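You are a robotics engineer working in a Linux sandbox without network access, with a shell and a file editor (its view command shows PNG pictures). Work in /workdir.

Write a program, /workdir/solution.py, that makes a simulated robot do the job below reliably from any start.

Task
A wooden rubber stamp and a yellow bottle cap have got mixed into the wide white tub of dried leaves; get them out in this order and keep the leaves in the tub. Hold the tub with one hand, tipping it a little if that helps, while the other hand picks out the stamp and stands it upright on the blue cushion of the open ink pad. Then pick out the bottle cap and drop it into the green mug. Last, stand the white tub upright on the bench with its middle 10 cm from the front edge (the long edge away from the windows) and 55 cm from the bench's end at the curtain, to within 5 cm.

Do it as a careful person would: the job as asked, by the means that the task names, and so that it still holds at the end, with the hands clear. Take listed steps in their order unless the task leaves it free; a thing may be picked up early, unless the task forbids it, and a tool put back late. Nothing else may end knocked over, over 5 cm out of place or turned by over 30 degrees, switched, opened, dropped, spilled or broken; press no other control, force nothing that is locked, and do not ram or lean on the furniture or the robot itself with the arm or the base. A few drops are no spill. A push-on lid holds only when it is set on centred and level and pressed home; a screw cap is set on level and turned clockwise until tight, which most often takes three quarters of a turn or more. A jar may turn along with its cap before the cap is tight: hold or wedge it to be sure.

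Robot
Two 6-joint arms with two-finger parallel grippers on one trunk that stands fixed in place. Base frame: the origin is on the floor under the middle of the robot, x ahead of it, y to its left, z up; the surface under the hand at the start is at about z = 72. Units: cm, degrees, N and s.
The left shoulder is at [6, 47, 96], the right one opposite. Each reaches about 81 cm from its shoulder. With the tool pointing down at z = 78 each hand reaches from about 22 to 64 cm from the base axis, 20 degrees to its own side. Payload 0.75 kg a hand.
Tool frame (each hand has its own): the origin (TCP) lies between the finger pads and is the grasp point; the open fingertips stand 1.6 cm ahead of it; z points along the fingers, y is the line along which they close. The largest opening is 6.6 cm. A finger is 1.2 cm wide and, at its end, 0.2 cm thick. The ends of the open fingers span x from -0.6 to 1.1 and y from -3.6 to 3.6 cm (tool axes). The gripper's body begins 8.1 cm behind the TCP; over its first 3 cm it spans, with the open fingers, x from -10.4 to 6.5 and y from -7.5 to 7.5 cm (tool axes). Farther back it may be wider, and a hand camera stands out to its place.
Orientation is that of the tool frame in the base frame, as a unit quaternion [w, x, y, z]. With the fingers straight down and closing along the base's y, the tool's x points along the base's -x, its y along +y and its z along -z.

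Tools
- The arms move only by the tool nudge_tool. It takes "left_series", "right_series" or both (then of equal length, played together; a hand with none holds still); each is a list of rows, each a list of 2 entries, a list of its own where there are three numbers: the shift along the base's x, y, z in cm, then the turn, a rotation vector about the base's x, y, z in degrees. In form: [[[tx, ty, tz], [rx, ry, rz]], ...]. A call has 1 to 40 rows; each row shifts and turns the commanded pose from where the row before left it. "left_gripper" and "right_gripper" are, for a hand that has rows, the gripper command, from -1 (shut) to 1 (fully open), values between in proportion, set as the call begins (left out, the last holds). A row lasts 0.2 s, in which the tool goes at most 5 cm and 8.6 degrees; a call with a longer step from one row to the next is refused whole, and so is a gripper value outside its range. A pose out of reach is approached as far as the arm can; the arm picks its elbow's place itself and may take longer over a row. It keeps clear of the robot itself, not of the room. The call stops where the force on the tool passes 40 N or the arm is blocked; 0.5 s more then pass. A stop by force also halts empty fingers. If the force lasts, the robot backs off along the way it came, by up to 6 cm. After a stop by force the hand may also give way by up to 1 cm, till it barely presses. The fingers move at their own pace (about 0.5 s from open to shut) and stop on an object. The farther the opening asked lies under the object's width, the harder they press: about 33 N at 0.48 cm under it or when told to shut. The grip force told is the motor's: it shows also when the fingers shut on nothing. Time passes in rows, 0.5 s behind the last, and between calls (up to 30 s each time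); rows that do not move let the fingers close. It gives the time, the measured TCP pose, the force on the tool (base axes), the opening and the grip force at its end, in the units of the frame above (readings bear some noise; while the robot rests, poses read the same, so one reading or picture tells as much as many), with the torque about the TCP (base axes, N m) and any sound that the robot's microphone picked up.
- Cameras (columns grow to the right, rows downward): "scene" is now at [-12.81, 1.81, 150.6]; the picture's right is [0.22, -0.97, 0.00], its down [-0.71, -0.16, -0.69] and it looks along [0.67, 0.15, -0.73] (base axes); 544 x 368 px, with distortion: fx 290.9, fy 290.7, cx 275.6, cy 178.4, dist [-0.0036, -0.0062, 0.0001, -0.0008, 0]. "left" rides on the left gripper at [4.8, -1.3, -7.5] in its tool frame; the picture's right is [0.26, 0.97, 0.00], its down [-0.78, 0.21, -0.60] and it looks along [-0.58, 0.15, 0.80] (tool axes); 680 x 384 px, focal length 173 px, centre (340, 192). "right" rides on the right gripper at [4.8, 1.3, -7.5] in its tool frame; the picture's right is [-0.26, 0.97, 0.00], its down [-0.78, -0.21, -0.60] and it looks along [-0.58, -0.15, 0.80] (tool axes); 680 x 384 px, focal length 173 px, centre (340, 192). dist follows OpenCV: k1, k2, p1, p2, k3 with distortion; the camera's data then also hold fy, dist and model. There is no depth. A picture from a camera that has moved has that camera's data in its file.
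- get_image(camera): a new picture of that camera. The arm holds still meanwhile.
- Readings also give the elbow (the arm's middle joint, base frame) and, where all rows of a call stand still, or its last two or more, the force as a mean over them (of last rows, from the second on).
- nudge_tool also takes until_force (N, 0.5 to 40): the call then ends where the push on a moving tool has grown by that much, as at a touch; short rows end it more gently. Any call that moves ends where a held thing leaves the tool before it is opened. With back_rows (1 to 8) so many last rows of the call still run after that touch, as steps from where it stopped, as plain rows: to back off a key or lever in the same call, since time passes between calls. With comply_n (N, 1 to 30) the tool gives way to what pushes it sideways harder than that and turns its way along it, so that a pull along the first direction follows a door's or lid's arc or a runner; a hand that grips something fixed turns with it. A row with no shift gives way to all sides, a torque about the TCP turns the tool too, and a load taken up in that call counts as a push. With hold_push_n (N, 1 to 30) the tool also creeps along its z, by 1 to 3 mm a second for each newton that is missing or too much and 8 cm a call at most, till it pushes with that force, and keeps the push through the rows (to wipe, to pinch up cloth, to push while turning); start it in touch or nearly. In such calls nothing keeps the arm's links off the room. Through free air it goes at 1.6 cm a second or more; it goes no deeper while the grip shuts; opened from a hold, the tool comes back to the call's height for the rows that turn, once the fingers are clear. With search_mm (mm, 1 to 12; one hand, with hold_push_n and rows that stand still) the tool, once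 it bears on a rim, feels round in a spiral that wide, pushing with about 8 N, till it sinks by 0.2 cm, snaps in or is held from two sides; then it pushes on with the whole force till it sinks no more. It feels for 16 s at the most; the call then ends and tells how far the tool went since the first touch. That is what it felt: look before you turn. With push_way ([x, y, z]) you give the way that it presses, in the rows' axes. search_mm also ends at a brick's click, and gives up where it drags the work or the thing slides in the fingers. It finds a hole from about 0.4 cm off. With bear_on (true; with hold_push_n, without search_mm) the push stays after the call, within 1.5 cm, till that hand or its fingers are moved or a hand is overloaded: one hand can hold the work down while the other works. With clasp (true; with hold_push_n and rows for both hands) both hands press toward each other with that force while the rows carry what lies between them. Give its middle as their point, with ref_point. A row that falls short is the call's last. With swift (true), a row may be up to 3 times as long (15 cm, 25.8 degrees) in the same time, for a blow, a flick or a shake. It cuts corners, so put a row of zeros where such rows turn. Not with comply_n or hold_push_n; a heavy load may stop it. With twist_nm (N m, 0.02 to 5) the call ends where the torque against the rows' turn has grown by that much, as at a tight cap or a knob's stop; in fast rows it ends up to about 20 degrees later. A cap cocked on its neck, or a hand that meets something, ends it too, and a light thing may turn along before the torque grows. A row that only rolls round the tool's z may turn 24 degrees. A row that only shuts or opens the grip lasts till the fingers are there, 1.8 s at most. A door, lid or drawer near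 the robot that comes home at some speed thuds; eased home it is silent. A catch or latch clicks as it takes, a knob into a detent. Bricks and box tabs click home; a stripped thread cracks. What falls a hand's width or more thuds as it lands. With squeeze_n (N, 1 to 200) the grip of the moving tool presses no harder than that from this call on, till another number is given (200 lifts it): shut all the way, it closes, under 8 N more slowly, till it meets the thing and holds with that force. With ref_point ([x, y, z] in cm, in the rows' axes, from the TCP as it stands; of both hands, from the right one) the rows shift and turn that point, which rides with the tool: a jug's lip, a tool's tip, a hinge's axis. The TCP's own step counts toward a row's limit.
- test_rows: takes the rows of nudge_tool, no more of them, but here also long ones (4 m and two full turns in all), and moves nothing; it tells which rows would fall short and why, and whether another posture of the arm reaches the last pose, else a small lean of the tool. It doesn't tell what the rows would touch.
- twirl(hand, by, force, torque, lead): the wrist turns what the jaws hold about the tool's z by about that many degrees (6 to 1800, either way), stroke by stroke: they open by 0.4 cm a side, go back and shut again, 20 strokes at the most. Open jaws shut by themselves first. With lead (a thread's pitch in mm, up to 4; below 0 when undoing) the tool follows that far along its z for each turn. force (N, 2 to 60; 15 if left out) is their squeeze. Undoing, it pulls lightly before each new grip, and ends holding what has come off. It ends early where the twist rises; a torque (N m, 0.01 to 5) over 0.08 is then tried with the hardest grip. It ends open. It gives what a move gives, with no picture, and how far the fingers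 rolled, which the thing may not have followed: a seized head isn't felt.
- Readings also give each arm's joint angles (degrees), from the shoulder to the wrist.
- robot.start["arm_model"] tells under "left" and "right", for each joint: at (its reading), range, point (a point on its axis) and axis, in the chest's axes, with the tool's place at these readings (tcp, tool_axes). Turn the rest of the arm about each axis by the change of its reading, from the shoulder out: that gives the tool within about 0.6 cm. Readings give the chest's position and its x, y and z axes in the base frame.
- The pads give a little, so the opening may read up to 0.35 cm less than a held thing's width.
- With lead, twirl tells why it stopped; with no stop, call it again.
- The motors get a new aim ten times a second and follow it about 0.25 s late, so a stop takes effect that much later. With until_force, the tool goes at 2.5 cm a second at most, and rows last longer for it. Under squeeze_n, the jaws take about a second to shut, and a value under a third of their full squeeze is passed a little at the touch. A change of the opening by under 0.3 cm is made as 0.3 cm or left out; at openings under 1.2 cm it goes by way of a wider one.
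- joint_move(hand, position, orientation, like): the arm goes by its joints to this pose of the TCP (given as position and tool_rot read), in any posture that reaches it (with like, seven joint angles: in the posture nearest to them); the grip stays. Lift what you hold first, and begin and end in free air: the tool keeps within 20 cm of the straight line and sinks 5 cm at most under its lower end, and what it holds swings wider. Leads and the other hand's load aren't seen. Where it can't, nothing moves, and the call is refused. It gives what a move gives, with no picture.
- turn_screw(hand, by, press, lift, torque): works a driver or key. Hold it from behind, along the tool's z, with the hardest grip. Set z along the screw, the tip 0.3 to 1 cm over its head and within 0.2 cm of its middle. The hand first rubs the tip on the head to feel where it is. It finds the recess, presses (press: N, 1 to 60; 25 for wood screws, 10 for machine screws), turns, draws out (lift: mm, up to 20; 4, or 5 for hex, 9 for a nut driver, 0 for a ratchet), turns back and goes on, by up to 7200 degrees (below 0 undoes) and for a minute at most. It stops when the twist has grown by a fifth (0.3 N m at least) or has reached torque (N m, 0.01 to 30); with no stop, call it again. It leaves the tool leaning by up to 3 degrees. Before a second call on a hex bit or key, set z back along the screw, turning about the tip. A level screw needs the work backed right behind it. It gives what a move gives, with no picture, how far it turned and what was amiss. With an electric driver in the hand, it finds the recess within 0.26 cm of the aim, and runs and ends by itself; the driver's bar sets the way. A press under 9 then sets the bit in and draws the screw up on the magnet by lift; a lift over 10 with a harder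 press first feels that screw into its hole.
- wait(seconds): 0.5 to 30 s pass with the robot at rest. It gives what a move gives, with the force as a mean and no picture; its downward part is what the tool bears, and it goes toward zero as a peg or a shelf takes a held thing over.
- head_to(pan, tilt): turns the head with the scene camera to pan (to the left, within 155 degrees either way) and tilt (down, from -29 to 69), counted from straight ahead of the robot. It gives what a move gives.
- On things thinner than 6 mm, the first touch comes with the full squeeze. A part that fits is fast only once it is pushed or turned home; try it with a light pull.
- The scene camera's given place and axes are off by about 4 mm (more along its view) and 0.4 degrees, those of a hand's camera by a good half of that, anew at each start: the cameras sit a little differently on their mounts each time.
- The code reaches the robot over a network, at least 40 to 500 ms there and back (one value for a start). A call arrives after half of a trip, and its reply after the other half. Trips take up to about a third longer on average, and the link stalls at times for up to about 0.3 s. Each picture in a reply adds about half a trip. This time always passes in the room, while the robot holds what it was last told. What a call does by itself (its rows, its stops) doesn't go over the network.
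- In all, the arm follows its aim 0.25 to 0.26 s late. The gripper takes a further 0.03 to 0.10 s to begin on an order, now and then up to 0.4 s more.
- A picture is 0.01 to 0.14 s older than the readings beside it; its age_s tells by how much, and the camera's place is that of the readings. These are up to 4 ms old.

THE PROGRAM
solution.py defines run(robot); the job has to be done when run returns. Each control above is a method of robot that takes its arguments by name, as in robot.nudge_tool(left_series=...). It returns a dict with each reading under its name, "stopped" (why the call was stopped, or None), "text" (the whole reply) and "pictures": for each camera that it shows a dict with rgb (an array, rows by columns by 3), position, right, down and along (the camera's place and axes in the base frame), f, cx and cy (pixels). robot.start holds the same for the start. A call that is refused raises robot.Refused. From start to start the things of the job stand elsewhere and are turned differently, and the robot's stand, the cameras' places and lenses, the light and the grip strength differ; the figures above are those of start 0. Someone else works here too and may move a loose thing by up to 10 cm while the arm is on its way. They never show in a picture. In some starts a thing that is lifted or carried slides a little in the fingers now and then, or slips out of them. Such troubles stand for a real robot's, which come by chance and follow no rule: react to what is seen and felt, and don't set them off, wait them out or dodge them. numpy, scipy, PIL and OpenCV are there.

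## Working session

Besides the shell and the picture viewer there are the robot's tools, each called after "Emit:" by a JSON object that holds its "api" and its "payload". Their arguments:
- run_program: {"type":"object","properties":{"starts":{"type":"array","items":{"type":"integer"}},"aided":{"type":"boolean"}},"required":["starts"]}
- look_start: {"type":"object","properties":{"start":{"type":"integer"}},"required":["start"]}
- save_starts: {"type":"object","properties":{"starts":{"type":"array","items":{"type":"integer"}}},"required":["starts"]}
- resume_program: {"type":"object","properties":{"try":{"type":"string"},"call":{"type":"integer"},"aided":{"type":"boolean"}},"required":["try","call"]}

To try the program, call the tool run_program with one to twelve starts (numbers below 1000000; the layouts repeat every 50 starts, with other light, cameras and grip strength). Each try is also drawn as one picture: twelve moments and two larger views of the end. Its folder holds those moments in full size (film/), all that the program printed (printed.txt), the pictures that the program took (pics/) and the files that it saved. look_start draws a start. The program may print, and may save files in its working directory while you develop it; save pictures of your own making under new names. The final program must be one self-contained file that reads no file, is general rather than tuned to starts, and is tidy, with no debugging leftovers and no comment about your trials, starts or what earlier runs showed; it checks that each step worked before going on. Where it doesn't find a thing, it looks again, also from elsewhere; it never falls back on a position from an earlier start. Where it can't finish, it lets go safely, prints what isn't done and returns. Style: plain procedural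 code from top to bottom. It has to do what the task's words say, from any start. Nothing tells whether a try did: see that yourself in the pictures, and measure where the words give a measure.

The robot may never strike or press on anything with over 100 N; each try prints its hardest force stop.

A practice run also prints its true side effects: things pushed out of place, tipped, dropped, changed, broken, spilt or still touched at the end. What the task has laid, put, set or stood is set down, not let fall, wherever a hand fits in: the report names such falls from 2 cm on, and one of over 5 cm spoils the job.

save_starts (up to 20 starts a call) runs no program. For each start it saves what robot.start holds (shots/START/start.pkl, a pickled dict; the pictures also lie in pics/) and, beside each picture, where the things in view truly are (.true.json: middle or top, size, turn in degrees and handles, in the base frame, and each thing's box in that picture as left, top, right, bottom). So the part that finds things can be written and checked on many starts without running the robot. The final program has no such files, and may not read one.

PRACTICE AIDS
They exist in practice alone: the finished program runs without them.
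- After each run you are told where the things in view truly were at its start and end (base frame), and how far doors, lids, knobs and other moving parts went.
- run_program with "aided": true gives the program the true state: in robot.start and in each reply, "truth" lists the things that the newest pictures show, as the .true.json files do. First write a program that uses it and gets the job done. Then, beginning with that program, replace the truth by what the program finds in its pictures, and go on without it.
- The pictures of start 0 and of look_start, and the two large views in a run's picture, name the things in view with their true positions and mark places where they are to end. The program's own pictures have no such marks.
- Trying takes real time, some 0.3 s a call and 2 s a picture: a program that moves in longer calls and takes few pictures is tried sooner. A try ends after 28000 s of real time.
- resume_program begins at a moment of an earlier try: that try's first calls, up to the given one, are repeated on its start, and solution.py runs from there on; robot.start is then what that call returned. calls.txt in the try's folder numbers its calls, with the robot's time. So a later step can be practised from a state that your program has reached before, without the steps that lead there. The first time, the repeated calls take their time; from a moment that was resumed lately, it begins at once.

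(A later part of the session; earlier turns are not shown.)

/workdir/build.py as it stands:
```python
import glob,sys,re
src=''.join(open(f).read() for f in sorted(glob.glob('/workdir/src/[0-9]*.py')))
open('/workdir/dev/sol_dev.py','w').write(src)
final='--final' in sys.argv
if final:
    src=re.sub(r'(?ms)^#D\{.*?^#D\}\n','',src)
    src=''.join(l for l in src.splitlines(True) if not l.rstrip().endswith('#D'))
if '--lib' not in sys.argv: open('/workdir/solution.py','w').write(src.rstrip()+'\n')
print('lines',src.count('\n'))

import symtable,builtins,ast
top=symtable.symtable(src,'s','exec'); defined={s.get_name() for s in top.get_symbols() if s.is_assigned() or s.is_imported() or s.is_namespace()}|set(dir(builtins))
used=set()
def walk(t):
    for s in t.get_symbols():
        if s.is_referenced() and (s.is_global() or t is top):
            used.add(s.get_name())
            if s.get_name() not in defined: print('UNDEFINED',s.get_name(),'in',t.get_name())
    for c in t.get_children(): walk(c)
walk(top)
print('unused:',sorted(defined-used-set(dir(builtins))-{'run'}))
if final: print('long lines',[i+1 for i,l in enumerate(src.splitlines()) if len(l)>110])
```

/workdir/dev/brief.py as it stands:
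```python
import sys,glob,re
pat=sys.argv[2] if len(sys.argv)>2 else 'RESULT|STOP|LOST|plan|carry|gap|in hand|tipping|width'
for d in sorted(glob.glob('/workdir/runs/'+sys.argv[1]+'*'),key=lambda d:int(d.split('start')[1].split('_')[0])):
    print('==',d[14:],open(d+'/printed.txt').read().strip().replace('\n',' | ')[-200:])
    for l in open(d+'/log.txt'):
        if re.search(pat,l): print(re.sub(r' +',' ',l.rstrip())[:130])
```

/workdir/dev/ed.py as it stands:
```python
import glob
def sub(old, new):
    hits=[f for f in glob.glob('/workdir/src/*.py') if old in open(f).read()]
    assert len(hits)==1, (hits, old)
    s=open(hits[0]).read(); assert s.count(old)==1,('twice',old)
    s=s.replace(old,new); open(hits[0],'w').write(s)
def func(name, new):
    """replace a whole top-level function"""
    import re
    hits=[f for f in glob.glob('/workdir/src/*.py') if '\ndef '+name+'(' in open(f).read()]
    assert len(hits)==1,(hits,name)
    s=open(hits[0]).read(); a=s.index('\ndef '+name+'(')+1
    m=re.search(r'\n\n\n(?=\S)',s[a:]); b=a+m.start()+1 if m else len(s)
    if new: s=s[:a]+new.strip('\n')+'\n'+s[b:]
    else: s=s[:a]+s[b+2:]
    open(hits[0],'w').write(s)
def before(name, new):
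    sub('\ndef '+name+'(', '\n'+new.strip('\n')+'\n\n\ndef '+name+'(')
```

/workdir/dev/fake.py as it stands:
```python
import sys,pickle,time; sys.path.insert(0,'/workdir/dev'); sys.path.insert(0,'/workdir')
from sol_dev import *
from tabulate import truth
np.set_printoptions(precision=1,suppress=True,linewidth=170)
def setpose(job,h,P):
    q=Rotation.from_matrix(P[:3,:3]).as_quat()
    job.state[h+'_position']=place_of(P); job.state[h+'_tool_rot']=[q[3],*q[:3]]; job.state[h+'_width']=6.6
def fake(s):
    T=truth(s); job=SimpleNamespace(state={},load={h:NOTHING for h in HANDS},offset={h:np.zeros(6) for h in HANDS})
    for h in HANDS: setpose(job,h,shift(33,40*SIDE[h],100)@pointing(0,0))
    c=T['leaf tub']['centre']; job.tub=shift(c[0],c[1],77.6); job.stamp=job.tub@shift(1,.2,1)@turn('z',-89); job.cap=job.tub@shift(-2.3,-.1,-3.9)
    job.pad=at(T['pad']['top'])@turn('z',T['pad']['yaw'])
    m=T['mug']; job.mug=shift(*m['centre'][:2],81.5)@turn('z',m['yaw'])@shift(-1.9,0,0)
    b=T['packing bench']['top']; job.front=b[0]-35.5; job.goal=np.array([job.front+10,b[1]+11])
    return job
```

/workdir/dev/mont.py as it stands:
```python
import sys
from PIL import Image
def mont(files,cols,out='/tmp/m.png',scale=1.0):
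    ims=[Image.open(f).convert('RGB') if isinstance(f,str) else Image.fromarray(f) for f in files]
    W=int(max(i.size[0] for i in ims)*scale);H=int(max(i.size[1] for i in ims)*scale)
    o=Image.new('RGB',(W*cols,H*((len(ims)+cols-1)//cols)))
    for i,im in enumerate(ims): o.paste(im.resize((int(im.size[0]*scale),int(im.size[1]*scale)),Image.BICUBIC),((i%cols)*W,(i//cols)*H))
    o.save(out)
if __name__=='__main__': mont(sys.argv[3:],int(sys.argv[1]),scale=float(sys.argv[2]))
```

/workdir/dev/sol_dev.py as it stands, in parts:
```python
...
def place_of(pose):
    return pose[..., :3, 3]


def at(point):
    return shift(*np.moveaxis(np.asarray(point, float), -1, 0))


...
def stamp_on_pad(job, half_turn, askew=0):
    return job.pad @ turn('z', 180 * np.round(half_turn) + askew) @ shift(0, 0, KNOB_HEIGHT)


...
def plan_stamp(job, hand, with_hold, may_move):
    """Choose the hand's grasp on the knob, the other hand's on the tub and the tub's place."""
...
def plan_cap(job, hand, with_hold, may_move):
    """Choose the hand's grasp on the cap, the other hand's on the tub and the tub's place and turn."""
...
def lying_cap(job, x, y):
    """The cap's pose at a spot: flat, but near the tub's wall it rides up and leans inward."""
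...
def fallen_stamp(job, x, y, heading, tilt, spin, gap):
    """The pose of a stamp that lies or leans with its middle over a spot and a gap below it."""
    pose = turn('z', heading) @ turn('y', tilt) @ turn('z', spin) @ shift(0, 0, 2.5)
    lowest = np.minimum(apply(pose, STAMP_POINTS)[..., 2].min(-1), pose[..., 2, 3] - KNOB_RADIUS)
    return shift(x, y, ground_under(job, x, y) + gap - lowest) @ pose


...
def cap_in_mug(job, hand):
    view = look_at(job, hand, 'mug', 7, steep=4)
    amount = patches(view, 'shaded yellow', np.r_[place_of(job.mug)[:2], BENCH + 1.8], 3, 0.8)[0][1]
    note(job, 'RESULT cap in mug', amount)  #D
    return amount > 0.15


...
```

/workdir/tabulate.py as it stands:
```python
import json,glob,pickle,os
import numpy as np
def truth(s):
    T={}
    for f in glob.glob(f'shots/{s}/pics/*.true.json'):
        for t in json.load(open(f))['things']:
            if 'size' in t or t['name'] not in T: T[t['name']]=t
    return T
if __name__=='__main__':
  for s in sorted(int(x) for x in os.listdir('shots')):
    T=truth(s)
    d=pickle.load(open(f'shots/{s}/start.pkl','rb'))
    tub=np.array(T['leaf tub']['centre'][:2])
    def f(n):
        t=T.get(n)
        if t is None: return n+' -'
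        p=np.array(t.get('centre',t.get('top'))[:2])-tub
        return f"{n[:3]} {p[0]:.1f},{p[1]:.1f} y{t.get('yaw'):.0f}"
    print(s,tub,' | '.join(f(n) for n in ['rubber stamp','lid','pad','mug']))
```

View /tmp/m.png

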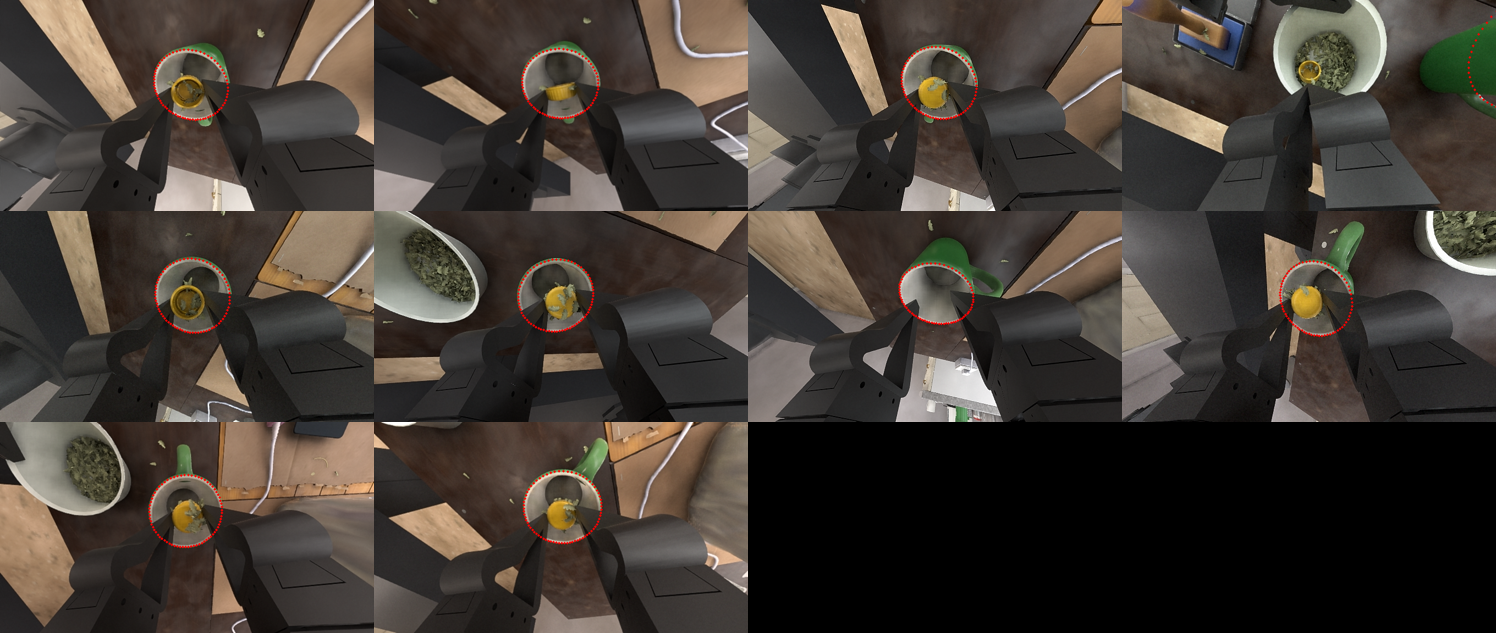

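```bash
cd /workdir; python - <<'EOF'
import sys; sys.path.insert(0,'/workdir/dev')
from ed import *
sub("return amount > 0.15","return amount > 0.1")
EOF
python build.py; cat > dev/t10.py <<'EOF'
from fake import *
rng=np.random.default_rng(1)
for s in (0,3,11,17):
    job=fake(s); t=time.time()
    p=plan_stamp(job,'left',True,False); t1=time.time()-t
    out='%d stamp %.1f (%.1fs)'%(s,p.price,t1)
    job.stamp=stamp_on_pad(job,0)
    for r,a in ((2.3,180),(3.3,-90),(3.8,0),(0.5,40)):
        c=place_of(job.tub)[:2]+r*np.array([np.cos(np.radians(a)),np.sin(np.radians(a))])
        job.cap=at(place_of(lying_cap(job,*c))); t=time.time()
        out+=' | r%.1f a%d: '%(r,a)+' '.join('%.1f'%plan_cap(job,'right',h,m).price for h,m in ((1,0),(1,1),(0,0),(0,1)))
    print(out,'%.1fs'%(time.time()-t))
    out=''
    for k in range(8):
        xy=(place_of(job.tub)[:2]+place_of(job.pad)[:2])/2+np.array([rng.choice([-9,9]),rng.uniform(-4,6)])
        job.stamp=fallen_stamp(job,*xy,45.0*k,87.0,90.0,0.0); t=time.time()
        p=plan_stamp(job,'left',False,False); out+=' %.1f'%p.price
    print('   fallen',out,'%.1fs'%(time.time()-t))
EOF
cd dev; python t10.py
```

```text
lines 1495
unused: []Traceback (most recent call last):
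  File "/workdir/dev/t10.py", line 4, in <module>
    job=fake(s); t=time.time()
  File "/workdir/dev/fake.py", line 11, in fake
    c=T['leaf tub']['centre']; job.tub=shift(c[0],c[1],77.6); job.stamp=job.tub@shift(1,.2,1)@turn('z',-89); job.cap=job.tub@shift(-2.3,-.1,-3.9)
      ~^^^^^^^^^^^^
KeyError: 'leaf tub'
```

```bash
cd /workdir; cat tabulate.py | head -20; sed -i 's/(0,3,11,17)/(0,3,12,17)/' dev/t10.py; cd dev; python - <<'EOF'
from fake import *
print([s for s in range(40) if not all(k in truth(s) for k in ('leaf tub','pad','mug','packing bench'))])
EOF
```

```text
import json,glob,pickle,os
import numpy as np
def truth(s):
    T={}
    for f in glob.glob(f'shots/{s}/pics/*.true.json'):
        for t in json.load(open(f))['things']:
            if 'size' in t or t['name'] not in T: T[t['name']]=t
    return T
if __name__=='__main__':
  for s in sorted(int(x) for x in os.listdir('shots')):
    T=truth(s)
    d=pickle.load(open(f'shots/{s}/start.pkl','rb'))
    tub=np.array(T['leaf tub']['centre'][:2])
    def f(n):
        t=T.get(n)
        if t is None: return n+' -'
        p=np.array(t.get('centre',t.get('top'))[:2])-tub
        return f"{n[:3]} {p[0]:.1f},{p[1]:.1f} y{t.get('yaw'):.0f}"
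    print(s,tub,' | '.join(f(n) for n in ['rubber stamp','lid','pad','mug']))
[0, 1, 2, 3, 4, 5, 6, 7, 8, 9, 10, 11, 12, 13, 14, 15, 16, 17, 18, 19, 20, 21, 22, 23, 24, 25, 26, 27, 28, 29, 30, 31, 32, 33, 34, 35, 36, 37, 38, 39]
```

```bash
cd /workdir; python dev/t10.py
```

```text
0 stamp 4.2 (2.8s) | r2.3 a180: 114.1 1.4 6.7 0.5 | r3.3 a-90: 103.6 1.3 5.9 1.1 | r3.8 a0: 12.5 1.9 9.9 0.7 | r0.5 a40: 7.8 1.9 7.0 0.3 5.0s
   fallen  2.6 4.6 2.5 0.7 0.8 1.9 1.2 1.5 1.2s
3 stamp 1.9 (2.5s) | r2.3 a180: 20.7 1.0 4.0 0.4 | r3.3 a-90: 16.8 0.7 2.9 0.9 | r3.8 a0: 3.9 1.7 3.0 0.5 | r0.5 a40: 2.1 1.7 2.3 0.2 4.6s
   fallen  4.0 0.7 0.9 3.4 0.7 4.5 0.8 0.5 1.4s
12 stamp 1.5 (2.6s) | r2.3 a180: 64.6 1.4 4.5 0.4 | r3.3 a-90: 41.6 1.2 4.9 1.0 | r3.8 a0: 7.7 1.8 6.1 0.7 | r0.5 a40: 3.5 2.1 3.6 0.3 5.3s
   fallen  4.0 1.6 1.2 3.8 1.3 2.1 1.1 6.9 1.3s
17 stamp 0.8 (2.8s) | r2.3 a180: 6.0 0.9 3.4 0.3 | r3.3 a-90: 12.8 1.0 2.7 0.8 | r3.8 a0: 5.8 1.7 1.3 0.5 | r0.5 a40: 2.2 1.7 0.3 0.2 5.3s
   fallen  0.8 0.7 1.3 2.1 1.7 2.9 13.3 52.2 1.4s
```

Emit:
{"api": "run_program", "payload": {"starts": [10,11,12,13,14,15,16,17]}}

```text
start 10: the program ran to its end; ended at 16 s after 10 calls; force stops 0; side effects: none; picture: runs/022_start10/film.png
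truly, at the start (base frame, cm): leaf tub middle [39.6, -3.9, 74.8], turned -90.0 degrees; rubber stamp middle [40.6, -3.7, 76.3], turned -89.0 degrees; pad top [23.3, 12.0, 73.4], turned -63.0 degrees; lid middle [37.3, -4.0, 73.0], turned -90.0 degrees; mug middle [24.5, -19.5, 76.7], turned -96.0 degrees; packing bench top [53.5, -16.0, 72.0], turned -90.0 degrees; ink pad middle [26.5, 13.6, 72.8], turned -63.0 degrees; unsealed tea bag middle [54.9, 16.3, 72.5], its own corners [[57.1, 20.3, 72.6], [51.7, 19.6, 72.6], [52.7, 12.6, 72.5], [58.1, 13.4, 72.5]], 100% lying open; crimping iron jaw middle [55.1, 0.7, 73.5], turned to 16.0 degrees (shut 16.0, open 0.0); mini crimping iron middle [58.2, -1.2, 73.5], turned 93.0 degrees
truly, at the end (base frame, cm): leaf tub middle [39.6, -3.9, 74.8], turned -90.0 degrees; rubber stamp middle [40.6, -3.7, 76.3], turned -89.0 degrees; pad top [23.3, 12.0, 73.4], turned -63.0 degrees; lid middle [37.3, -4.0, 73.0], turned -90.0 degrees; mug middle [24.5, -19.5, 76.7], turned -96.0 degrees; packing bench top [53.5, -16.0, 72.0], turned -90.0 degrees; crimping iron cord middle [60.2, -44.0, 72.9]; leaf sack middle [67.7, -30.7, 90.8], turned -90.0 degrees; ink pad middle [26.5, 13.6, 72.8], turned -63.0 degrees; unsealed tea bag middle [54.9, 16.3, 72.5], its own corners [[57.1, 20.3, 72.6], [51.7, 19.6, 72.6], [52.7, 12.6, 72.5], [58.1, 13.4, 72.5]], 100% lying open
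truly, parts that move: crimping iron jaw turns from 16 (shut) to 0 (open) degrees: 16 at the start, 16 to 16 on the way, 16 at the end
Stopped, since not found: the pad. Not done: stand the stamp on the cushion; drop the cap into the mug; stand the tub at its place; check that the stamp still stands.
time 15.1 pictures 4

start 11: the program ran to its end; ended at 404 s after 233 calls; force stops 0; side effects: none; picture: runs/022_start11/film.png
truly, at the start (base frame, cm): leaf tub middle [39.6, 6.1, 74.8], turned -90.0 degrees; rubber stamp middle [40.6, 6.3, 76.3], turned -89.0 degrees; pad top [40.7, 38.6, 73.4], turned 79.0 degrees; lid middle [37.3, 6.0, 73.0], turned -90.0 degrees; mug middle [44.4, -16.9, 76.7], turned -14.0 degrees; packing bench top [53.5, -6.0, 72.0], turned -90.0 degrees; leaf sack middle [67.7, -20.7, 90.8], turned -90.0 degrees; ink pad middle [37.1, 39.3, 72.8], turned 79.0 degrees; crimping iron jaw middle [55.1, 10.7, 73.5], turned to 16.0 degrees (shut 16.0, open 0.0); mini crimping iron middle [58.2, 8.8, 73.5], turned 93.0 degrees; scale lid middle [65.8, 2.3, 73.9], turned to 180.0 degrees (shut 0.0, open 180.0); unsealed tea bag middle [54.9, 26.3, 72.5], its own corners [[57.1, 30.3, 72.6], [51.7, 29.6, 72.6], [52.7, 22.7, 72.5], [58.1, 23.4, 72.5]], 100% lying open
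truly, at the end (base frame, cm): leaf tub middle [29.9, 5.3, 74.8], turned 130.0 degrees; rubber stamp middle [40.2, 38.4, 77.3], turned -97.0 degrees; pad top [40.7, 38.6, 73.4], turned 79.0 degrees; mug middle [44.4, -16.9, 76.7], turned -14.0 degrees; packing bench top [53.5, -6.0, 72.0], turned -90.0 degrees; ink pad middle [37.1, 39.3, 72.8], turned 79.0 degrees; unsealed tea bag middle [54.9, 26.3, 72.5], its own corners [[57.1, 30.3, 72.6], [51.7, 29.6, 72.6], [52.7, 22.7, 72.5], [58.1, 23.4, 72.5]], 100% lying open; crimping iron cord middle [60.3, -34.0, 72.9]; leaf sack middle [67.7, -20.7, 90.8], turned -90.0 degrees; crimping iron jaw middle [55.1, 10.7, 73.5], turned to 16.0 degrees (shut 16.0, open 0.0)
truly, parts that move: crimping iron jaw turns from 16 (shut) to 0 (open) degrees: 16 at the start, 16 to 16 on the way, 16 at the end; scale lid turns from 0 (shut) to 180 (open) degrees: 180 at the start, 180 to 180 on the way, 180 at the end; scale power key slides from 0 (shut) to 2 (open) mm: -0 at the start, -0 to -0 on the way, -0 at the end; scale tare key slides from 0 (shut) to 2 (open) mm: -0 at the start, -0 to -0 on the way, -0 at the end; crimping iron switch slides from 0 (shut) to 7 (open) mm: 7 at the start, 7 to 7 on the way, 7 at the end
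Stopped, since not found: the pad. Not done: stand the tub at its place; check that the stamp still stands.
time 403.6 pictures 62

start 12: the program ran to its end; ended at 407 s after 211 calls; force stops 0; side effects: none; picture: runs/022_start12/film.png
truly, at the start (base frame, cm): leaf tub middle [44.6, 1.1, 74.8], turned -90.0 degrees; rubber stamp middle [45.6, 1.3, 76.3], turned -89.0 degrees; pad top [34.8, 22.1, 73.4], turned 34.0 degrees; lid middle [42.3, 1.0, 73.0], turned -90.0 degrees; mug middle [49.3, -14.6, 76.7], turned -31.0 degrees; packing bench top [58.5, -11.0, 72.0], turned -90.0 degrees; ink pad middle [32.7, 25.1, 72.8], turned 34.0 degrees; crimping iron jaw middle [60.1, 5.7, 73.5], turned to 16.0 degrees (shut 16.0, open 0.0); mini crimping iron middle [63.2, 3.8, 73.5], turned 93.0 degrees; leaf sack middle [72.7, -25.7, 90.8], turned -90.0 degrees; unsealed tea bag middle [59.9, 21.3, 72.5], its own corners [[62.1, 25.3, 72.6], [56.7, 24.6, 72.6], [57.7, 17.6, 72.5], [63.1, 18.4, 72.5]], 100% lying open
truly, at the end (base frame, cm): leaf tub middle [33.9, 0.5, 74.8], turned -174.0 degrees; rubber stamp middle [32.8, 22.6, 77.3], turned -149.0 degrees; pad top [34.8, 22.1, 73.4], turned 34.0 degrees; mug middle [50.9, -11.7, 76.7], turned -37.0 degrees; ink pad middle [32.8, 25.0, 72.8], turned 34.0 degrees; crimping iron cord middle [65.2, -39.0, 72.9]; unsealed tea bag middle [59.9, 21.3, 72.5], its own corners [[62.1, 25.3, 72.6], [56.7, 24.6, 72.6], [57.7, 17.6, 72.5], [63.1, 18.4, 72.5]], 100% lying open; leaf sack middle [72.7, -25.7, 90.8], turned -90.0 degrees
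truly, parts that move: crimping iron jaw turns from 16 (shut) to 0 (open) degrees: 16 at the start, 16 to 16 on the way, 16 at the end; scale lid turns from 0 (shut) to 180 (open) degrees: 180 at the start, 180 to 180 on the way, 180 at the end; crimping iron switch slides from 0 (shut) to 7 (open) mm: 7 at the start, 7 to 7 on the way, 7 at the end; scale power key slides from 0 (shut) to 2 (open) mm: -0 at the start, -0 to -0 on the way, -0 at the end; scale tare key slides from 0 (shut) to 2 (open) mm: -0 at the start, -0 to -0 on the way, -0 at the end
Done: the stamp is on the cushion, the cap in the mug and the tub at its place.
time 406.9 pictures 57

start 13: the program ran to its end; ended at 308 s after 163 calls; force stops 0; side effects: none; picture: runs/022_start13/film.png
truly, at the start (base frame, cm): leaf tub middle [39.6, 6.1, 74.8], turned -90.0 degrees; rubber stamp middle [40.6, 6.3, 76.3], turned -89.0 degrees; pad top [39.3, 39.1, 73.4], turned 148.0 degrees; lid middle [37.3, 6.0, 73.0], turned -90.0 degrees; mug middle [38.0, -24.0, 76.7], turned 167.0 degrees; packing bench top [53.5, -6.0, 72.0], turned -90.0 degrees; crimping iron jaw middle [55.1, 10.7, 73.5], turned to 16.0 degrees (shut 16.0, open 0.0); mini crimping iron middle [58.2, 8.8, 73.5], turned 93.0 degrees; leaf sack middle [67.7, -20.7, 90.8], turned -90.0 degrees; scale lid middle [65.8, 2.3, 73.9], turned to 180.0 degrees (shut 0.0, open 180.0); ink pad middle [37.4, 36.0, 72.8], turned 148.0 degrees; pocket scale middle [66.4, 8.3, 73.2], turned -96.0 degrees
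truly, at the end (base frame, cm): leaf tub middle [27.6, 4.5, 74.8], turned 178.0 degrees; rubber stamp middle [39.8, 39.0, 77.3], turned -30.0 degrees; pad top [39.3, 39.1, 73.4], turned 148.0 degrees; mug middle [38.0, -24.0, 76.7], turned 167.0 degrees; packing bench top [53.5, -6.0, 72.0], turned -90.0 degrees; ink pad middle [37.4, 36.0, 72.8], turned 148.0 degrees; crimping iron cord middle [60.2, -34.0, 72.9]; unsealed tea bag middle [54.9, 26.3, 72.5], its own corners [[57.1, 30.3, 72.6], [51.7, 29.6, 72.6], [52.7, 22.6, 72.5], [58.1, 23.4, 72.5]], 100% lying open; leaf sack middle [67.7, -20.7, 90.8], turned -90.0 degrees; crimping iron plug middle [60.0, -65.5, 76.4], turned 180.0 degrees
truly, parts that move: crimping iron jaw turns from 16 (shut) to 0 (open) degrees: 16 at the start, 16 to 16 on the way, 16 at the end; scale lid turns from 0 (shut) to 180 (open) degrees: 180 at the start, 180 to 180 on the way, 180 at the end; crimping iron switch slides from 0 (shut) to 7 (open) mm: 7 at the start, 7 to 7 on the way, 7 at the end; scale power key slides from 0 (shut) to 2 (open) mm: -0 at the start, -0 to -0 on the way, -0 at the end; scale tare key slides from 0 (shut) to 2 (open) mm: -0 at the start, -0 to -0 on the way, -0 at the end
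Done: the stamp is on the cushion, the cap in the mug and the tub at its place.
time 307.7 pictures 43

start 14: the program ran to its end; ended at 306 s after 166 calls; force stops 0; side effects: none; picture: runs/022_start14/film.png
truly, at the start (base frame, cm): leaf tub middle [39.6, 6.1, 74.8], turned -90.0 degrees; rubber stamp middle [40.6, 6.3, 76.3], turned -89.0 degrees; pad top [30.7, 21.1, 73.4], turned 16.0 degrees; lid middle [37.3, 6.0, 73.0], turned -90.0 degrees; mug middle [26.3, -9.5, 76.7], turned 142.0 degrees; packing bench top [53.5, -6.0, 72.0], turned -90.0 degrees; ink pad middle [29.7, 24.6, 72.8], turned 16.0 degrees; crimping iron jaw middle [55.1, 10.7, 73.5], turned to 16.0 degrees (shut 16.0, open 0.0); unsealed tea bag middle [54.9, 26.3, 72.5], its own corners [[57.1, 30.3, 72.6], [51.7, 29.6, 72.6], [52.7, 22.6, 72.5], [58.1, 23.4, 72.5]], 100% lying open
truly, at the end (base frame, cm): leaf tub middle [28.2, 5.8, 74.8], turned -167.0 degrees; rubber stamp middle [29.3, 21.2, 77.3], turned -162.0 degrees; pad top [30.7, 21.1, 73.4], turned 16.0 degrees; mug middle [26.3, -9.5, 76.7], turned 142.0 degrees; packing bench top [53.5, -6.0, 72.0], turned -90.0 degrees; ink pad middle [29.7, 24.6, 72.8], turned 16.0 degrees; unsealed tea bag middle [54.9, 26.3, 72.5], its own corners [[57.1, 30.3, 72.6], [51.7, 29.6, 72.6], [52.7, 22.6, 72.5], [58.1, 23.4, 72.5]], 100% lying open; crimping iron cord middle [60.2, -34.0, 72.9]; dried leaf middle [59.5, 49.8, 72.4], turned 15.0 degrees; leaf sack middle [67.7, -20.7, 90.8], turned -90.0 degrees; crimping iron plug middle [60.0, -65.5, 76.4], turned 180.0 degrees; dried leaf middle [67.1, 50.4, 72.4], turned -28.0 degrees
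truly, parts that move: crimping iron jaw turns from 16 (shut) to 0 (open) degrees: 16 at the start, 16 to 16 on the way, 16 at the end; scale lid turns from 0 (shut) to 180 (open) degrees: 180 at the start, 180 to 180 on the way, 180 at the end; crimping iron switch slides from 0 (shut) to 7 (open) mm: 7 at the start, 7 to 7 on the way, 7 at the end; scale power key slides from 0 (shut) to 2 (open) mm: -0 at the start, -0 to -0 on the way, -0 at the end; scale tare key slides from 0 (shut) to 2 (open) mm: -0 at the start, -0 to -0 on the way, -0 at the end
Done: the stamp is on the cushion, the cap in the mug and the tub at its place.
time 305.8 pictures 43

start 15: the program ran to its end; ended at 460 s after 265 calls; force stops 0; side effects: none; picture: runs/022_start15/film.png
truly, at the start (base frame, cm): leaf tub middle [49.6, 6.1, 74.8], turned -90.0 degrees; rubber stamp middle [50.6, 6.3, 76.3], turned -89.0 degrees; pad top [48.2, 34.7, 73.4], turned 141.0 degrees; lid middle [47.3, 6.0, 73.0], turned -90.0 degrees; mug middle [42.8, -17.3, 76.7], turned 94.0 degrees; packing bench top [63.5, -6.0, 72.0], turned -90.0 degrees; ink pad middle [45.9, 31.9, 72.8], turned 141.0 degrees
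truly, at the end (base frame, cm): leaf tub middle [38.5, 5.0, 74.8], turned 167.0 degrees; rubber stamp middle [48.3, 34.0, 77.3], turned -36.0 degrees; pad top [48.2, 34.7, 73.4], turned 141.0 degrees; mug middle [42.8, -17.3, 76.7], turned 94.0 degrees; packing bench top [63.5, -6.0, 72.0], turned -90.0 degrees; ink pad middle [46.0, 31.9, 72.8], turned 141.0 degrees; unsealed tea bag middle [64.9, 26.3, 72.5], its own corners [[67.1, 30.3, 72.6], [61.7, 29.6, 72.6], [62.7, 22.6, 72.5], [68.1, 23.4, 72.5]], 100% lying open
truly, parts that move: crimping iron jaw turns from 16 (shut) to 0 (open) degrees: 16 at the start, 16 to 16 on the way, 16 at the end; scale lid turns from 0 (shut) to 180 (open) degrees: 180 at the start, 180 to 180 on the way, 180 at the end; scale power key slides from 0 (shut) to 2 (open) mm: -0 at the start, -0 to -0 on the way, -0 at the end; scale tare key slides from 0 (shut) to 2 (open) mm: -0 at the start, -0 to -0 on the way, -0 at the end; crimping iron switch slides from 0 (shut) to 7 (open) mm: 7 at the start, 7 to 7 on the way, 7 at the end
Done: the stamp is on the cushion, the cap in the mug and the tub at its place.
time 460.5 pictures 68

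start 16: the program ran to its end; ended at 440 s after 250 calls; force stops 0; side effects: none; picture: runs/022_start16/film.png
truly, at the start (base frame, cm): leaf tub middle [44.6, -3.9, 74.8], turned -90.0 degrees; rubber stamp middle [45.6, -3.7, 76.3], turned -89.0 degrees; pad top [38.6, 19.6, 73.4], turned 140.0 degrees; lid middle [42.3, -4.0, 73.0], turned -90.0 degrees; mug middle [41.3, -21.5, 76.7], turned 65.0 degrees; packing bench top [58.5, -16.0, 72.0], turned -90.0 degrees; ink pad middle [36.2, 16.8, 72.8], turned 140.0 degrees; unsealed tea bag middle [59.9, 16.3, 72.5], its own corners [[62.1, 20.3, 72.6], [56.7, 19.6, 72.6], [57.7, 12.7, 72.5], [63.1, 13.4, 72.5]], 100% lying open; crimping iron jaw middle [60.1, 0.7, 73.5], turned to 16.0 degrees (shut 16.0, open 0.0); leaf sack middle [72.7, -30.7, 90.8], turned -90.0 degrees; mini crimping iron middle [63.2, -1.2, 73.5], turned 93.0 degrees; scale lid middle [70.8, -7.7, 73.9], turned to 180.0 degrees (shut 0.0, open 180.0)
truly, at the end (base frame, cm): leaf tub middle [34.2, -4.5, 74.8], turned 99.0 degrees; rubber stamp middle [38.6, 19.2, 77.3], turned -38.0 degrees; pad top [38.6, 19.6, 73.4], turned 139.0 degrees; lid middle [40.3, -21.5, 73.3], turned 29.0 degrees; mug middle [41.3, -21.5, 76.7], turned 65.0 degrees; packing bench top [58.5, -16.0, 72.0], turned -90.0 degrees; ink pad middle [36.2, 16.8, 72.8], turned 139.0 degrees; crimping iron cord middle [65.3, -44.0, 72.9]; leaf sack middle [72.7, -30.7, 90.8], turned -90.0 degrees; unsealed tea bag middle [59.9, 16.3, 72.5], its own corners [[62.1, 20.3, 72.6], [56.7, 19.6, 72.6], [57.7, 12.7, 72.5], [63.1, 13.4, 72.5]], 100% lying open
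truly, parts that move: crimping iron jaw turns from 16 (shut) to 0 (open) degrees: 16 at the start, 16 to 16 on the way, 16 at the end; scale lid turns from 0 (shut) to 180 (open) degrees: 180 at the start, 180 to 180 on the way, 180 at the end; crimping iron switch slides from 0 (shut) to 7 (open) mm: 7 at the start, 7 to 7 on the way, 7 at the end; scale power key slides from 0 (shut) to 2 (open) mm: -0 at the start, -0 to -0 on the way, -0 at the end; scale tare key slides from 0 (shut) to 2 (open) mm: -0 at the start, -0 to -0 on the way, -0 at the end
Done: the stamp is on the cushion, the cap in the mug and the tub at its place.
time 439.9 pictures 64

start 17: the program ran to its end; ended at 381 s after 215 calls; force stops 0; side effects: none; picture: runs/022_start17/film.png
truly, at the start (base frame, cm): leaf tub middle [39.6, -3.9, 74.8], turned -90.0 degrees; rubber stamp middle [40.6, -3.7, 76.3], turned -89.0 degrees; pad top [39.1, 18.5, 73.4], turned 29.0 degrees; lid middle [37.3, -4.0, 73.0], turned -90.0 degrees; mug middle [42.6, -27.8, 76.7], turned -24.0 degrees; packing bench top [53.5, -16.0, 72.0], turned -90.0 degrees; ink pad middle [37.4, 21.7, 72.8], turned 29.0 degrees; crimping iron jaw middle [55.1, 0.7, 73.5], turned to 16.0 degrees (shut 16.0, open 0.0); unsealed tea bag middle [54.9, 16.3, 72.5], its own corners [[57.1, 20.3, 72.6], [51.7, 19.6, 72.6], [52.7, 12.7, 72.5], [58.1, 13.4, 72.5]], 100% lying open
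truly, at the end (base frame, cm): leaf tub middle [28.6, -5.2, 74.8], turned -23.0 degrees; rubber stamp middle [38.5, 17.9, 77.3], turned -151.0 degrees; pad top [39.2, 18.5, 73.4], turned 29.0 degrees; mug middle [42.6, -27.8, 76.7], turned -24.0 degrees; packing bench top [53.5, -16.0, 72.0], turned -90.0 degrees; ink pad middle [37.4, 21.7, 72.8], turned 29.0 degrees; dried leaf middle [59.5, 39.8, 72.4], turned 15.0 degrees; crimping iron cord middle [60.3, -44.0, 72.9]; leaf sack middle [67.7, -30.7, 90.8], turned -90.0 degrees; unsealed tea bag middle [54.9, 16.3, 72.5], its own corners [[57.1, 20.3, 72.6], [51.7, 19.6, 72.6], [52.7, 12.7, 72.5], [58.1, 13.4, 72.5]], 100% lying open; dried leaf middle [65.1, 47.8, 72.4], turned -55.0 degrees
truly, parts that move: crimping iron jaw turns from 16 (shut) to 0 (open) degrees: 16 at the start, 16 to 16 on the way, 16 at the end; scale lid turns from 0 (shut) to 180 (open) degrees: 180 at the start, 180 to 180 on the way, 180 at the end; scale power key slides from 0 (shut) to 2 (open) mm: -0 at the start, -0 to -0 on the way, -0 at the end; scale tare key slides from 0 (shut) to 2 (open) mm: -0 at the start, -0 to -0 on the way, -0 at the end; crimping iron switch slides from 0 (shut) to 7 (open) mm: 7 at the start, 7 to 7 on the way, 7 at the end
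Done: the stamp is on the cushion, the cap in the mug and the tub at its place.
time 381.1 pictures 56
```

```bash
cd /workdir; python dev/brief.py 022 "RESULT|STOP|LOST|plan|carry|gap|in hand|patches|refit cap| cap " | grep -v "^ *[0-9.]* *replan stamp" | cut -c1-118 | sed -n 1,95p
```

```text
== 022_start10 Stopped, since not found: the pad. Not done: stand the stamp on the cushion; drop the cap into the mug;
== 022_start11 Stopped, since not found: the pad. Not done: stand the tub at its place; check that the stamp still sta
 16.5 RESULT stamp [-32.2 -6.25 5.20] 13.1 0.00
 16.5 plan stamp True 0.73 [-35.3 37.8 0.22 0.00 0.30 0.75 0.37 -162.2 -45.3 0.21 0.00 0.00]
 57.3 gap 1.10 off [-0.06 -0.17 0.15]
 81.7 in hand [0.24 0.02 -0.84] [-4.37 3.21 -1.79] 0.98 width 2.48
 83.7 in hand [0.03 -0.04 0.01] [-1.02 -2.65 0.27] 0.98 width 2.48
100.5 RESULT stamp [-0.45 0.56 6.20] 2.88 0.00
115.3 cap [37.6 6.23 73.1] from tub [-1.85 -0.37] share 0.96 score 381.6
115.3 plan cap True 105.6 [-40.0 4.21 0.60 0.24 -45.0 51.5 0.12 0.00 0.00 0.00]
115.3 plan moved cap 1.57 [-0.00 30.3 0.86 -0.03 -4.13 -38.2 0.18 -6.90 -8.43 -92.5]
115.3 carry hand=left grip=[-151.8 0.89 0.90] end=[32.5 -1.84] yaw=-92.5 bow=-0.03 price=0.00
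174.0 cap [33.0 -0.88 73.1] from tub [-0.15 0.74] share 0.97 score 364.5
174.0 plan cap True 1.78 [-2.75 18.5 0.99 -0.27 -12.3 -47.5 0.43 0.00 0.00 0.00]
174.0 plan moved cap 1.79 [180.0 32.8 0.82 -0.18 185.0 -43.8 0.41 5.27 0.94 88.9]
205.8 refit cap [-0.86 0.44 0.02] share 0.94
205.8 replan cap 2.19 [-32.4 25.6 0.92 -0.03 37.6 -0.90 0.24 0.00 0.00 0.00]
212.4 refit cap [0.10 0.02 -0.01] share 0.94
217.2 gap 1.01 off [0.88 0.66 -0.92]
230.9 cap [32.5 -0.58 73.1] from tub [-0.72 1.31] share 0.95 score 344.6
230.9 plan cap True 1.93 [-24.3 29.3 0.59 0.10 4.47 38.6 0.21 0.00 0.00 0.00]
230.9 plan moved cap 0.84 [0.00 22.6 0.56 -0.06 -8.64 -46.4 0.42 5.67 0.14 -90.8]
230.9 carry hand=right grip=[42.1 -0.65 0.56] end=[38.9 -1.74] yaw=-90.8 bow=0.07 price=0.00
280.1 cap [40.1 -0.41 73.1] from tub [1.26 0.74] share 0.97 score 351.0
280.1 plan cap True 0.50 [0.01 22.5 0.81 -0.10 -13.3 -55.0 0.22 0.00 0.00 0.00]
316.0 refit cap [-0.06 0.42 0.03] share 0.90
316.0 replan cap 1.63 [-10.4 21.7 0.70 -0.20 -130.3 -0.84 0.73 0.00 0.00 0.00]
322.1 refit cap [0.08 0.12 -0.07] share 0.89
325.5 gap 0.70 off [0.16 0.12 -0.05]
348.7 RESULT cap in mug 0.83
362.5 RESULT tub [10.3 -6.88] goal [28.7 5.27]
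362.5 carry hand=left grip=[-91.5 -0.02 0.19] end=[28.7 5.27] yaw=0.20 bow=0.02 price=0.00
== 022_start12 Done: the stamp is on the cushion, the cap in the mug and the tub at its place. | time 406.9 pictures 5
 20.1 RESULT stamp [-3.18 -23.3 5.20] 56.1 0.00
 20.1 plan stamp True 1.63 [2.28 39.5 13.3 0.00 0.30 0.76 1.44 -154.0 -37.8 0.26 0.00 0.00]
 20.1 plan moved stamp 0.80 [-35.0 35.0 -4.42 0.00 0.30 0.63 1.64 -160.9 -41.7 0.54 -5.10 6.21]
 20.1 carry hand=left grip=[103.9 -0.57 0.98] end=[39.9 6.93] yaw=0.05 bow=-0.01 price=0.00
 72.9 RESULT stamp [-4.27 -15.1 5.20] 56.1 0.00
 72.9 plan stamp True 0.67 [-35.2 31.7 -4.71 0.00 0.30 0.93 0.84 -160.0 -44.6 0.78 0.00 0.00]
117.9 gap 1.53 off [-0.04 -0.02 0.03]
142.1 in hand [-0.13 -0.18 -0.46] [-1.54 3.26 -1.00] 0.96 width 2.64
145.7 in hand [0.01 -0.06 0.08] [-1.32 -0.12 0.57] 0.97 width 2.64
164.4 RESULT stamp [-1.43 1.57 6.20] -2.16 0.00
183.1 cap [37.4 7.52 73.1] from tub [-2.31 -0.03] share 0.88 score 329.2
183.1 plan cap True 108.0 [-40.0 23.2 0.60 0.50 -17.3 45.7 0.88 0.00 0.00 0.00]
183.1 plan moved cap 1.29 [9.21 23.0 0.73 0.04 -5.03 -48.3 0.26 -5.58 -15.6 -85.9]
183.1 carry hand=left grip=[-133.9 3.71 0.91] end=[34.1 -8.03] yaw=-85.8 bow=0.42 price=0.00
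244.8 cap [34.1 -6.41 73.1] from tub [-0.22 1.64] share 0.90 score 316.8
244.8 plan cap True 0.46 [0.45 22.2 0.74 0.04 -13.3 -54.5 0.43 0.00 0.00 0.00]
271.3 cap [34.2 -6.47 73.1] from tub [-0.16 1.61] share 0.89 score 313.7
271.3 plan cap True 0.42 [0.21 22.2 0.79 0.02 -13.6 -54.9 0.44 0.00 0.00 0.00]
308.1 refit cap [-0.10 -0.04 -0.02] share 0.86
308.1 replan cap 0.91 [-0.01 23.6 0.68 0.10 88.4 -6.18 0.92 0.00 0.00 0.00]
312.2 refit cap [0.08 0.01 -0.01] share 0.83
317.7 gap 0.52 off [0.85 0.00 -0.38]
354.1 RESULT cap in mug 0.82
363.2 RESULT tub [-0.30 -8.89] goal [34.5 -0.07]
363.2 carry hand=right grip=[-4.90 -0.02 0.64] end=[34.5 -0.07] yaw=0.13 bow=0.02 price=0.00
397.5 RESULT tub [-0.11 -0.10] goal [34.5 -0.07]
401.2 RESULT stamp [-1.26 1.73 6.20] -4.16 0.00
== 022_start13 Done: the stamp is on the cushion, the cap in the mug and the tub at its place. | time 307.7 pictures 4
 19.8 RESULT stamp [-18.7 27.2 5.20] -58.1 0.00
 19.8 plan stamp True 0.79 [147.7 33.4 -0.08 0.00 0.30 0.09 -0.33 -161.7 -41.5 0.99 0.00 0.00]
 62.4 gap 1.44 off [-0.19 -0.05 0.04]
 87.7 in hand [0.37 0.01 -0.23] [-2.78 6.17 -2.01] 0.89 width 2.66
 91.1 in hand [-0.05 0.04 -0.01] [-0.08 -0.10 -0.26] 0.87 width 2.66
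111.0 RESULT stamp [-0.45 0.01 6.20] 0.30 0.00
126.4 cap [37.2 5.23 73.1] from tub [-2.18 -0.59] share 0.64 score 175.2
126.4 plan cap True 82.5 [20.8 0.00 0.11 -0.50 -43.4 45.9 0.44 0.00 0.00 0.00]
126.4 plan moved cap 1.06 [9.41 22.9 0.84 -0.02 -8.22 -55.0 0.42 -3.04 -9.16 -93.8]
126.4 carry hand=right grip=[-107.2 2.20 0.08] end=[36.3 -3.33] yaw=-93.8 bow=-0.13 price=0.00
176.1 cap [36.4 -2.26 73.1] from tub [0.20 1.36] share 0.67 score 176.4
176.1 plan cap True 0.70 [0.33 21.8 0.57 -0.09 -11.9 -51.5 0.78 0.00 0.00 0.00]
215.0 refit cap [-0.09 0.11 -0.00] share 0.64
215.0 replan cap 1.19 [-4.92 21.1 0.82 -0.12 178.0 3.52 0.24 0.00 0.00 0.00]
218.5 refit cap [-0.01 0.03 -0.02] share 0.62
223.5 gap 0.31 off [0.48 0.22 -0.29]
254.2 RESULT cap in mug 0.49
262.6 RESULT tub [8.08 -7.97] goal [27.6 4.11]
262.6 carry hand=right grip=[29.9 0.03 0.93] end=[27.6 4.11] yaw=0.22 bow=0.00 price=0.00
299.5 RESULT tub [-0.03 -0.04] goal [27.6 4.11]
303.8 RESULT stamp [-0.35 -0.11 6.20] 1.83 0.00
== 022_start14 Done: the stamp is on the cushion, the cap in the mug and the tub at its place. | time 305.8 pictures 4
 17.9 RESULT stamp [4.44 -16.9 5.20] 74.7 0.00
 17.9 plan stamp True 0.86 [-11.3 38.9 -2.03 0.00 0.30 0.86 0.73 -138.9 -35.3 0.54 0.00 0.00]
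 59.5 gap 1.65 off [-0.04 -0.02 0.02]
 86.2 in hand [0.18 -0.05 -0.11] [-1.25 3.10 -0.69] 0.97 width 2.73
 89.1 in hand [0.09 -0.01 -0.21] [-0.68 -3.25 0.26] 0.96 width 2.73
106.9 RESULT stamp [-1.52 0.52 6.20] 2.35 0.00
124.8 cap [36.5 5.76 73.1] from tub [-2.40 -0.54] share 0.83 score 299.4
124.8 plan cap True 102.0 [-40.0 6.71 0.62 0.25 -41.9 52.1 0.03 0.00 0.00 0.00]
124.8 plan moved cap 1.32 [9.85 23.0 0.69 0.06 -5.96 -49.0 0.99 -0.15 -11.3 -95.6]
124.8 carry hand=left grip=[-148.8 0.37 0.82] end=[38.7 -5.04] yaw=-95.7 bow=0.11 price=0.00
187.1 cap [38.3 -3.04 73.1] from tub [-0.68 1.70] share 0.85 score 280.4
187.1 plan cap True 0.81 [-1.68 22.4 0.81 0.10 -13.8 -50.6 0.38 0.00 0.00 0.00]
```

```bash
cd /workdir; grep -h survey runs/022_start10/log.txt; grep -h "survey pad" runs/022_start11/log.txt; python - <<'EOF'
import sys,pickle; sys.path.insert(0,'dev')
from mont import mont
a=pickle.load(open('runs/022_start10/log.pkl','rb'))['drawn']; b=pickle.load(open('runs/022_start11/log.pkl','rb'))['drawn']
mont([a[0][1],a[1][1],b[0][1],b[-1][1]],2,scale=1.5)
EOF
```

```text
  8.1 survey tub [39.3 -3.92 77.6] share 1.00
  8.1 survey mug [24.8 -17.8 81.5] share 0.99
  8.1 survey pad [23.2 11.8 73.4] share 0.60
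 10.5 survey tub [39.4 -3.85 77.6] share 1.00
 10.5 survey mug [24.8 -17.7 81.5] share 1.00
 10.5 survey pad [23.3 11.8 73.4] share 0.58
 13.0 survey tub [39.2 -3.98 77.6] share 1.00
 13.0 survey mug [24.7 -17.8 81.5] share 1.00
 13.0 survey pad [23.1 11.7 73.4] share 0.58
 15.1 survey tub [39.3 -3.91 77.6] share 1.00
 15.1 survey mug [23.7 -17.2 83.6] share 1.00
 15.1 survey pad [23.2 11.8 73.4] share 0.58
  7.4 survey pad [40.6 39.1 73.4] share 1.00
 27.3 survey pad [40.6 39.1 73.4] share 1.00
128.6 survey pad [40.7 39.1 73.4] share 0.85
167.8 survey pad [38.5 37.4 73.4] share 0.44
185.2 survey pad [42.1 36.7 73.4] share 0.46
236.4 survey pad [42.0 36.8 73.4] share 0.46
272.7 survey pad [38.5 37.4 73.4] share 0.46
288.1 survey pad [42.0 36.8 73.4] share 0.46
358.8 survey pad [42.1 36.8 73.4] share 0.46
360.5 survey pad [42.0 36.9 73.4] share 0.44
362.5 survey pad [40.6 39.0 73.4] share 0.86
364.9 survey pad [42.0 36.7 73.4] share 0.46
396.3 survey pad [42.0 36.8 73.4] share 0.46
398.1 survey pad [42.0 36.8 73.4] share 0.46
399.9 survey pad [42.1 36.9 73.4] share 0.44
401.9 survey pad [42.0 36.8 73.4] share 0.46
403.6 survey pad [42.1 36.8 73.4] share 0.47
```

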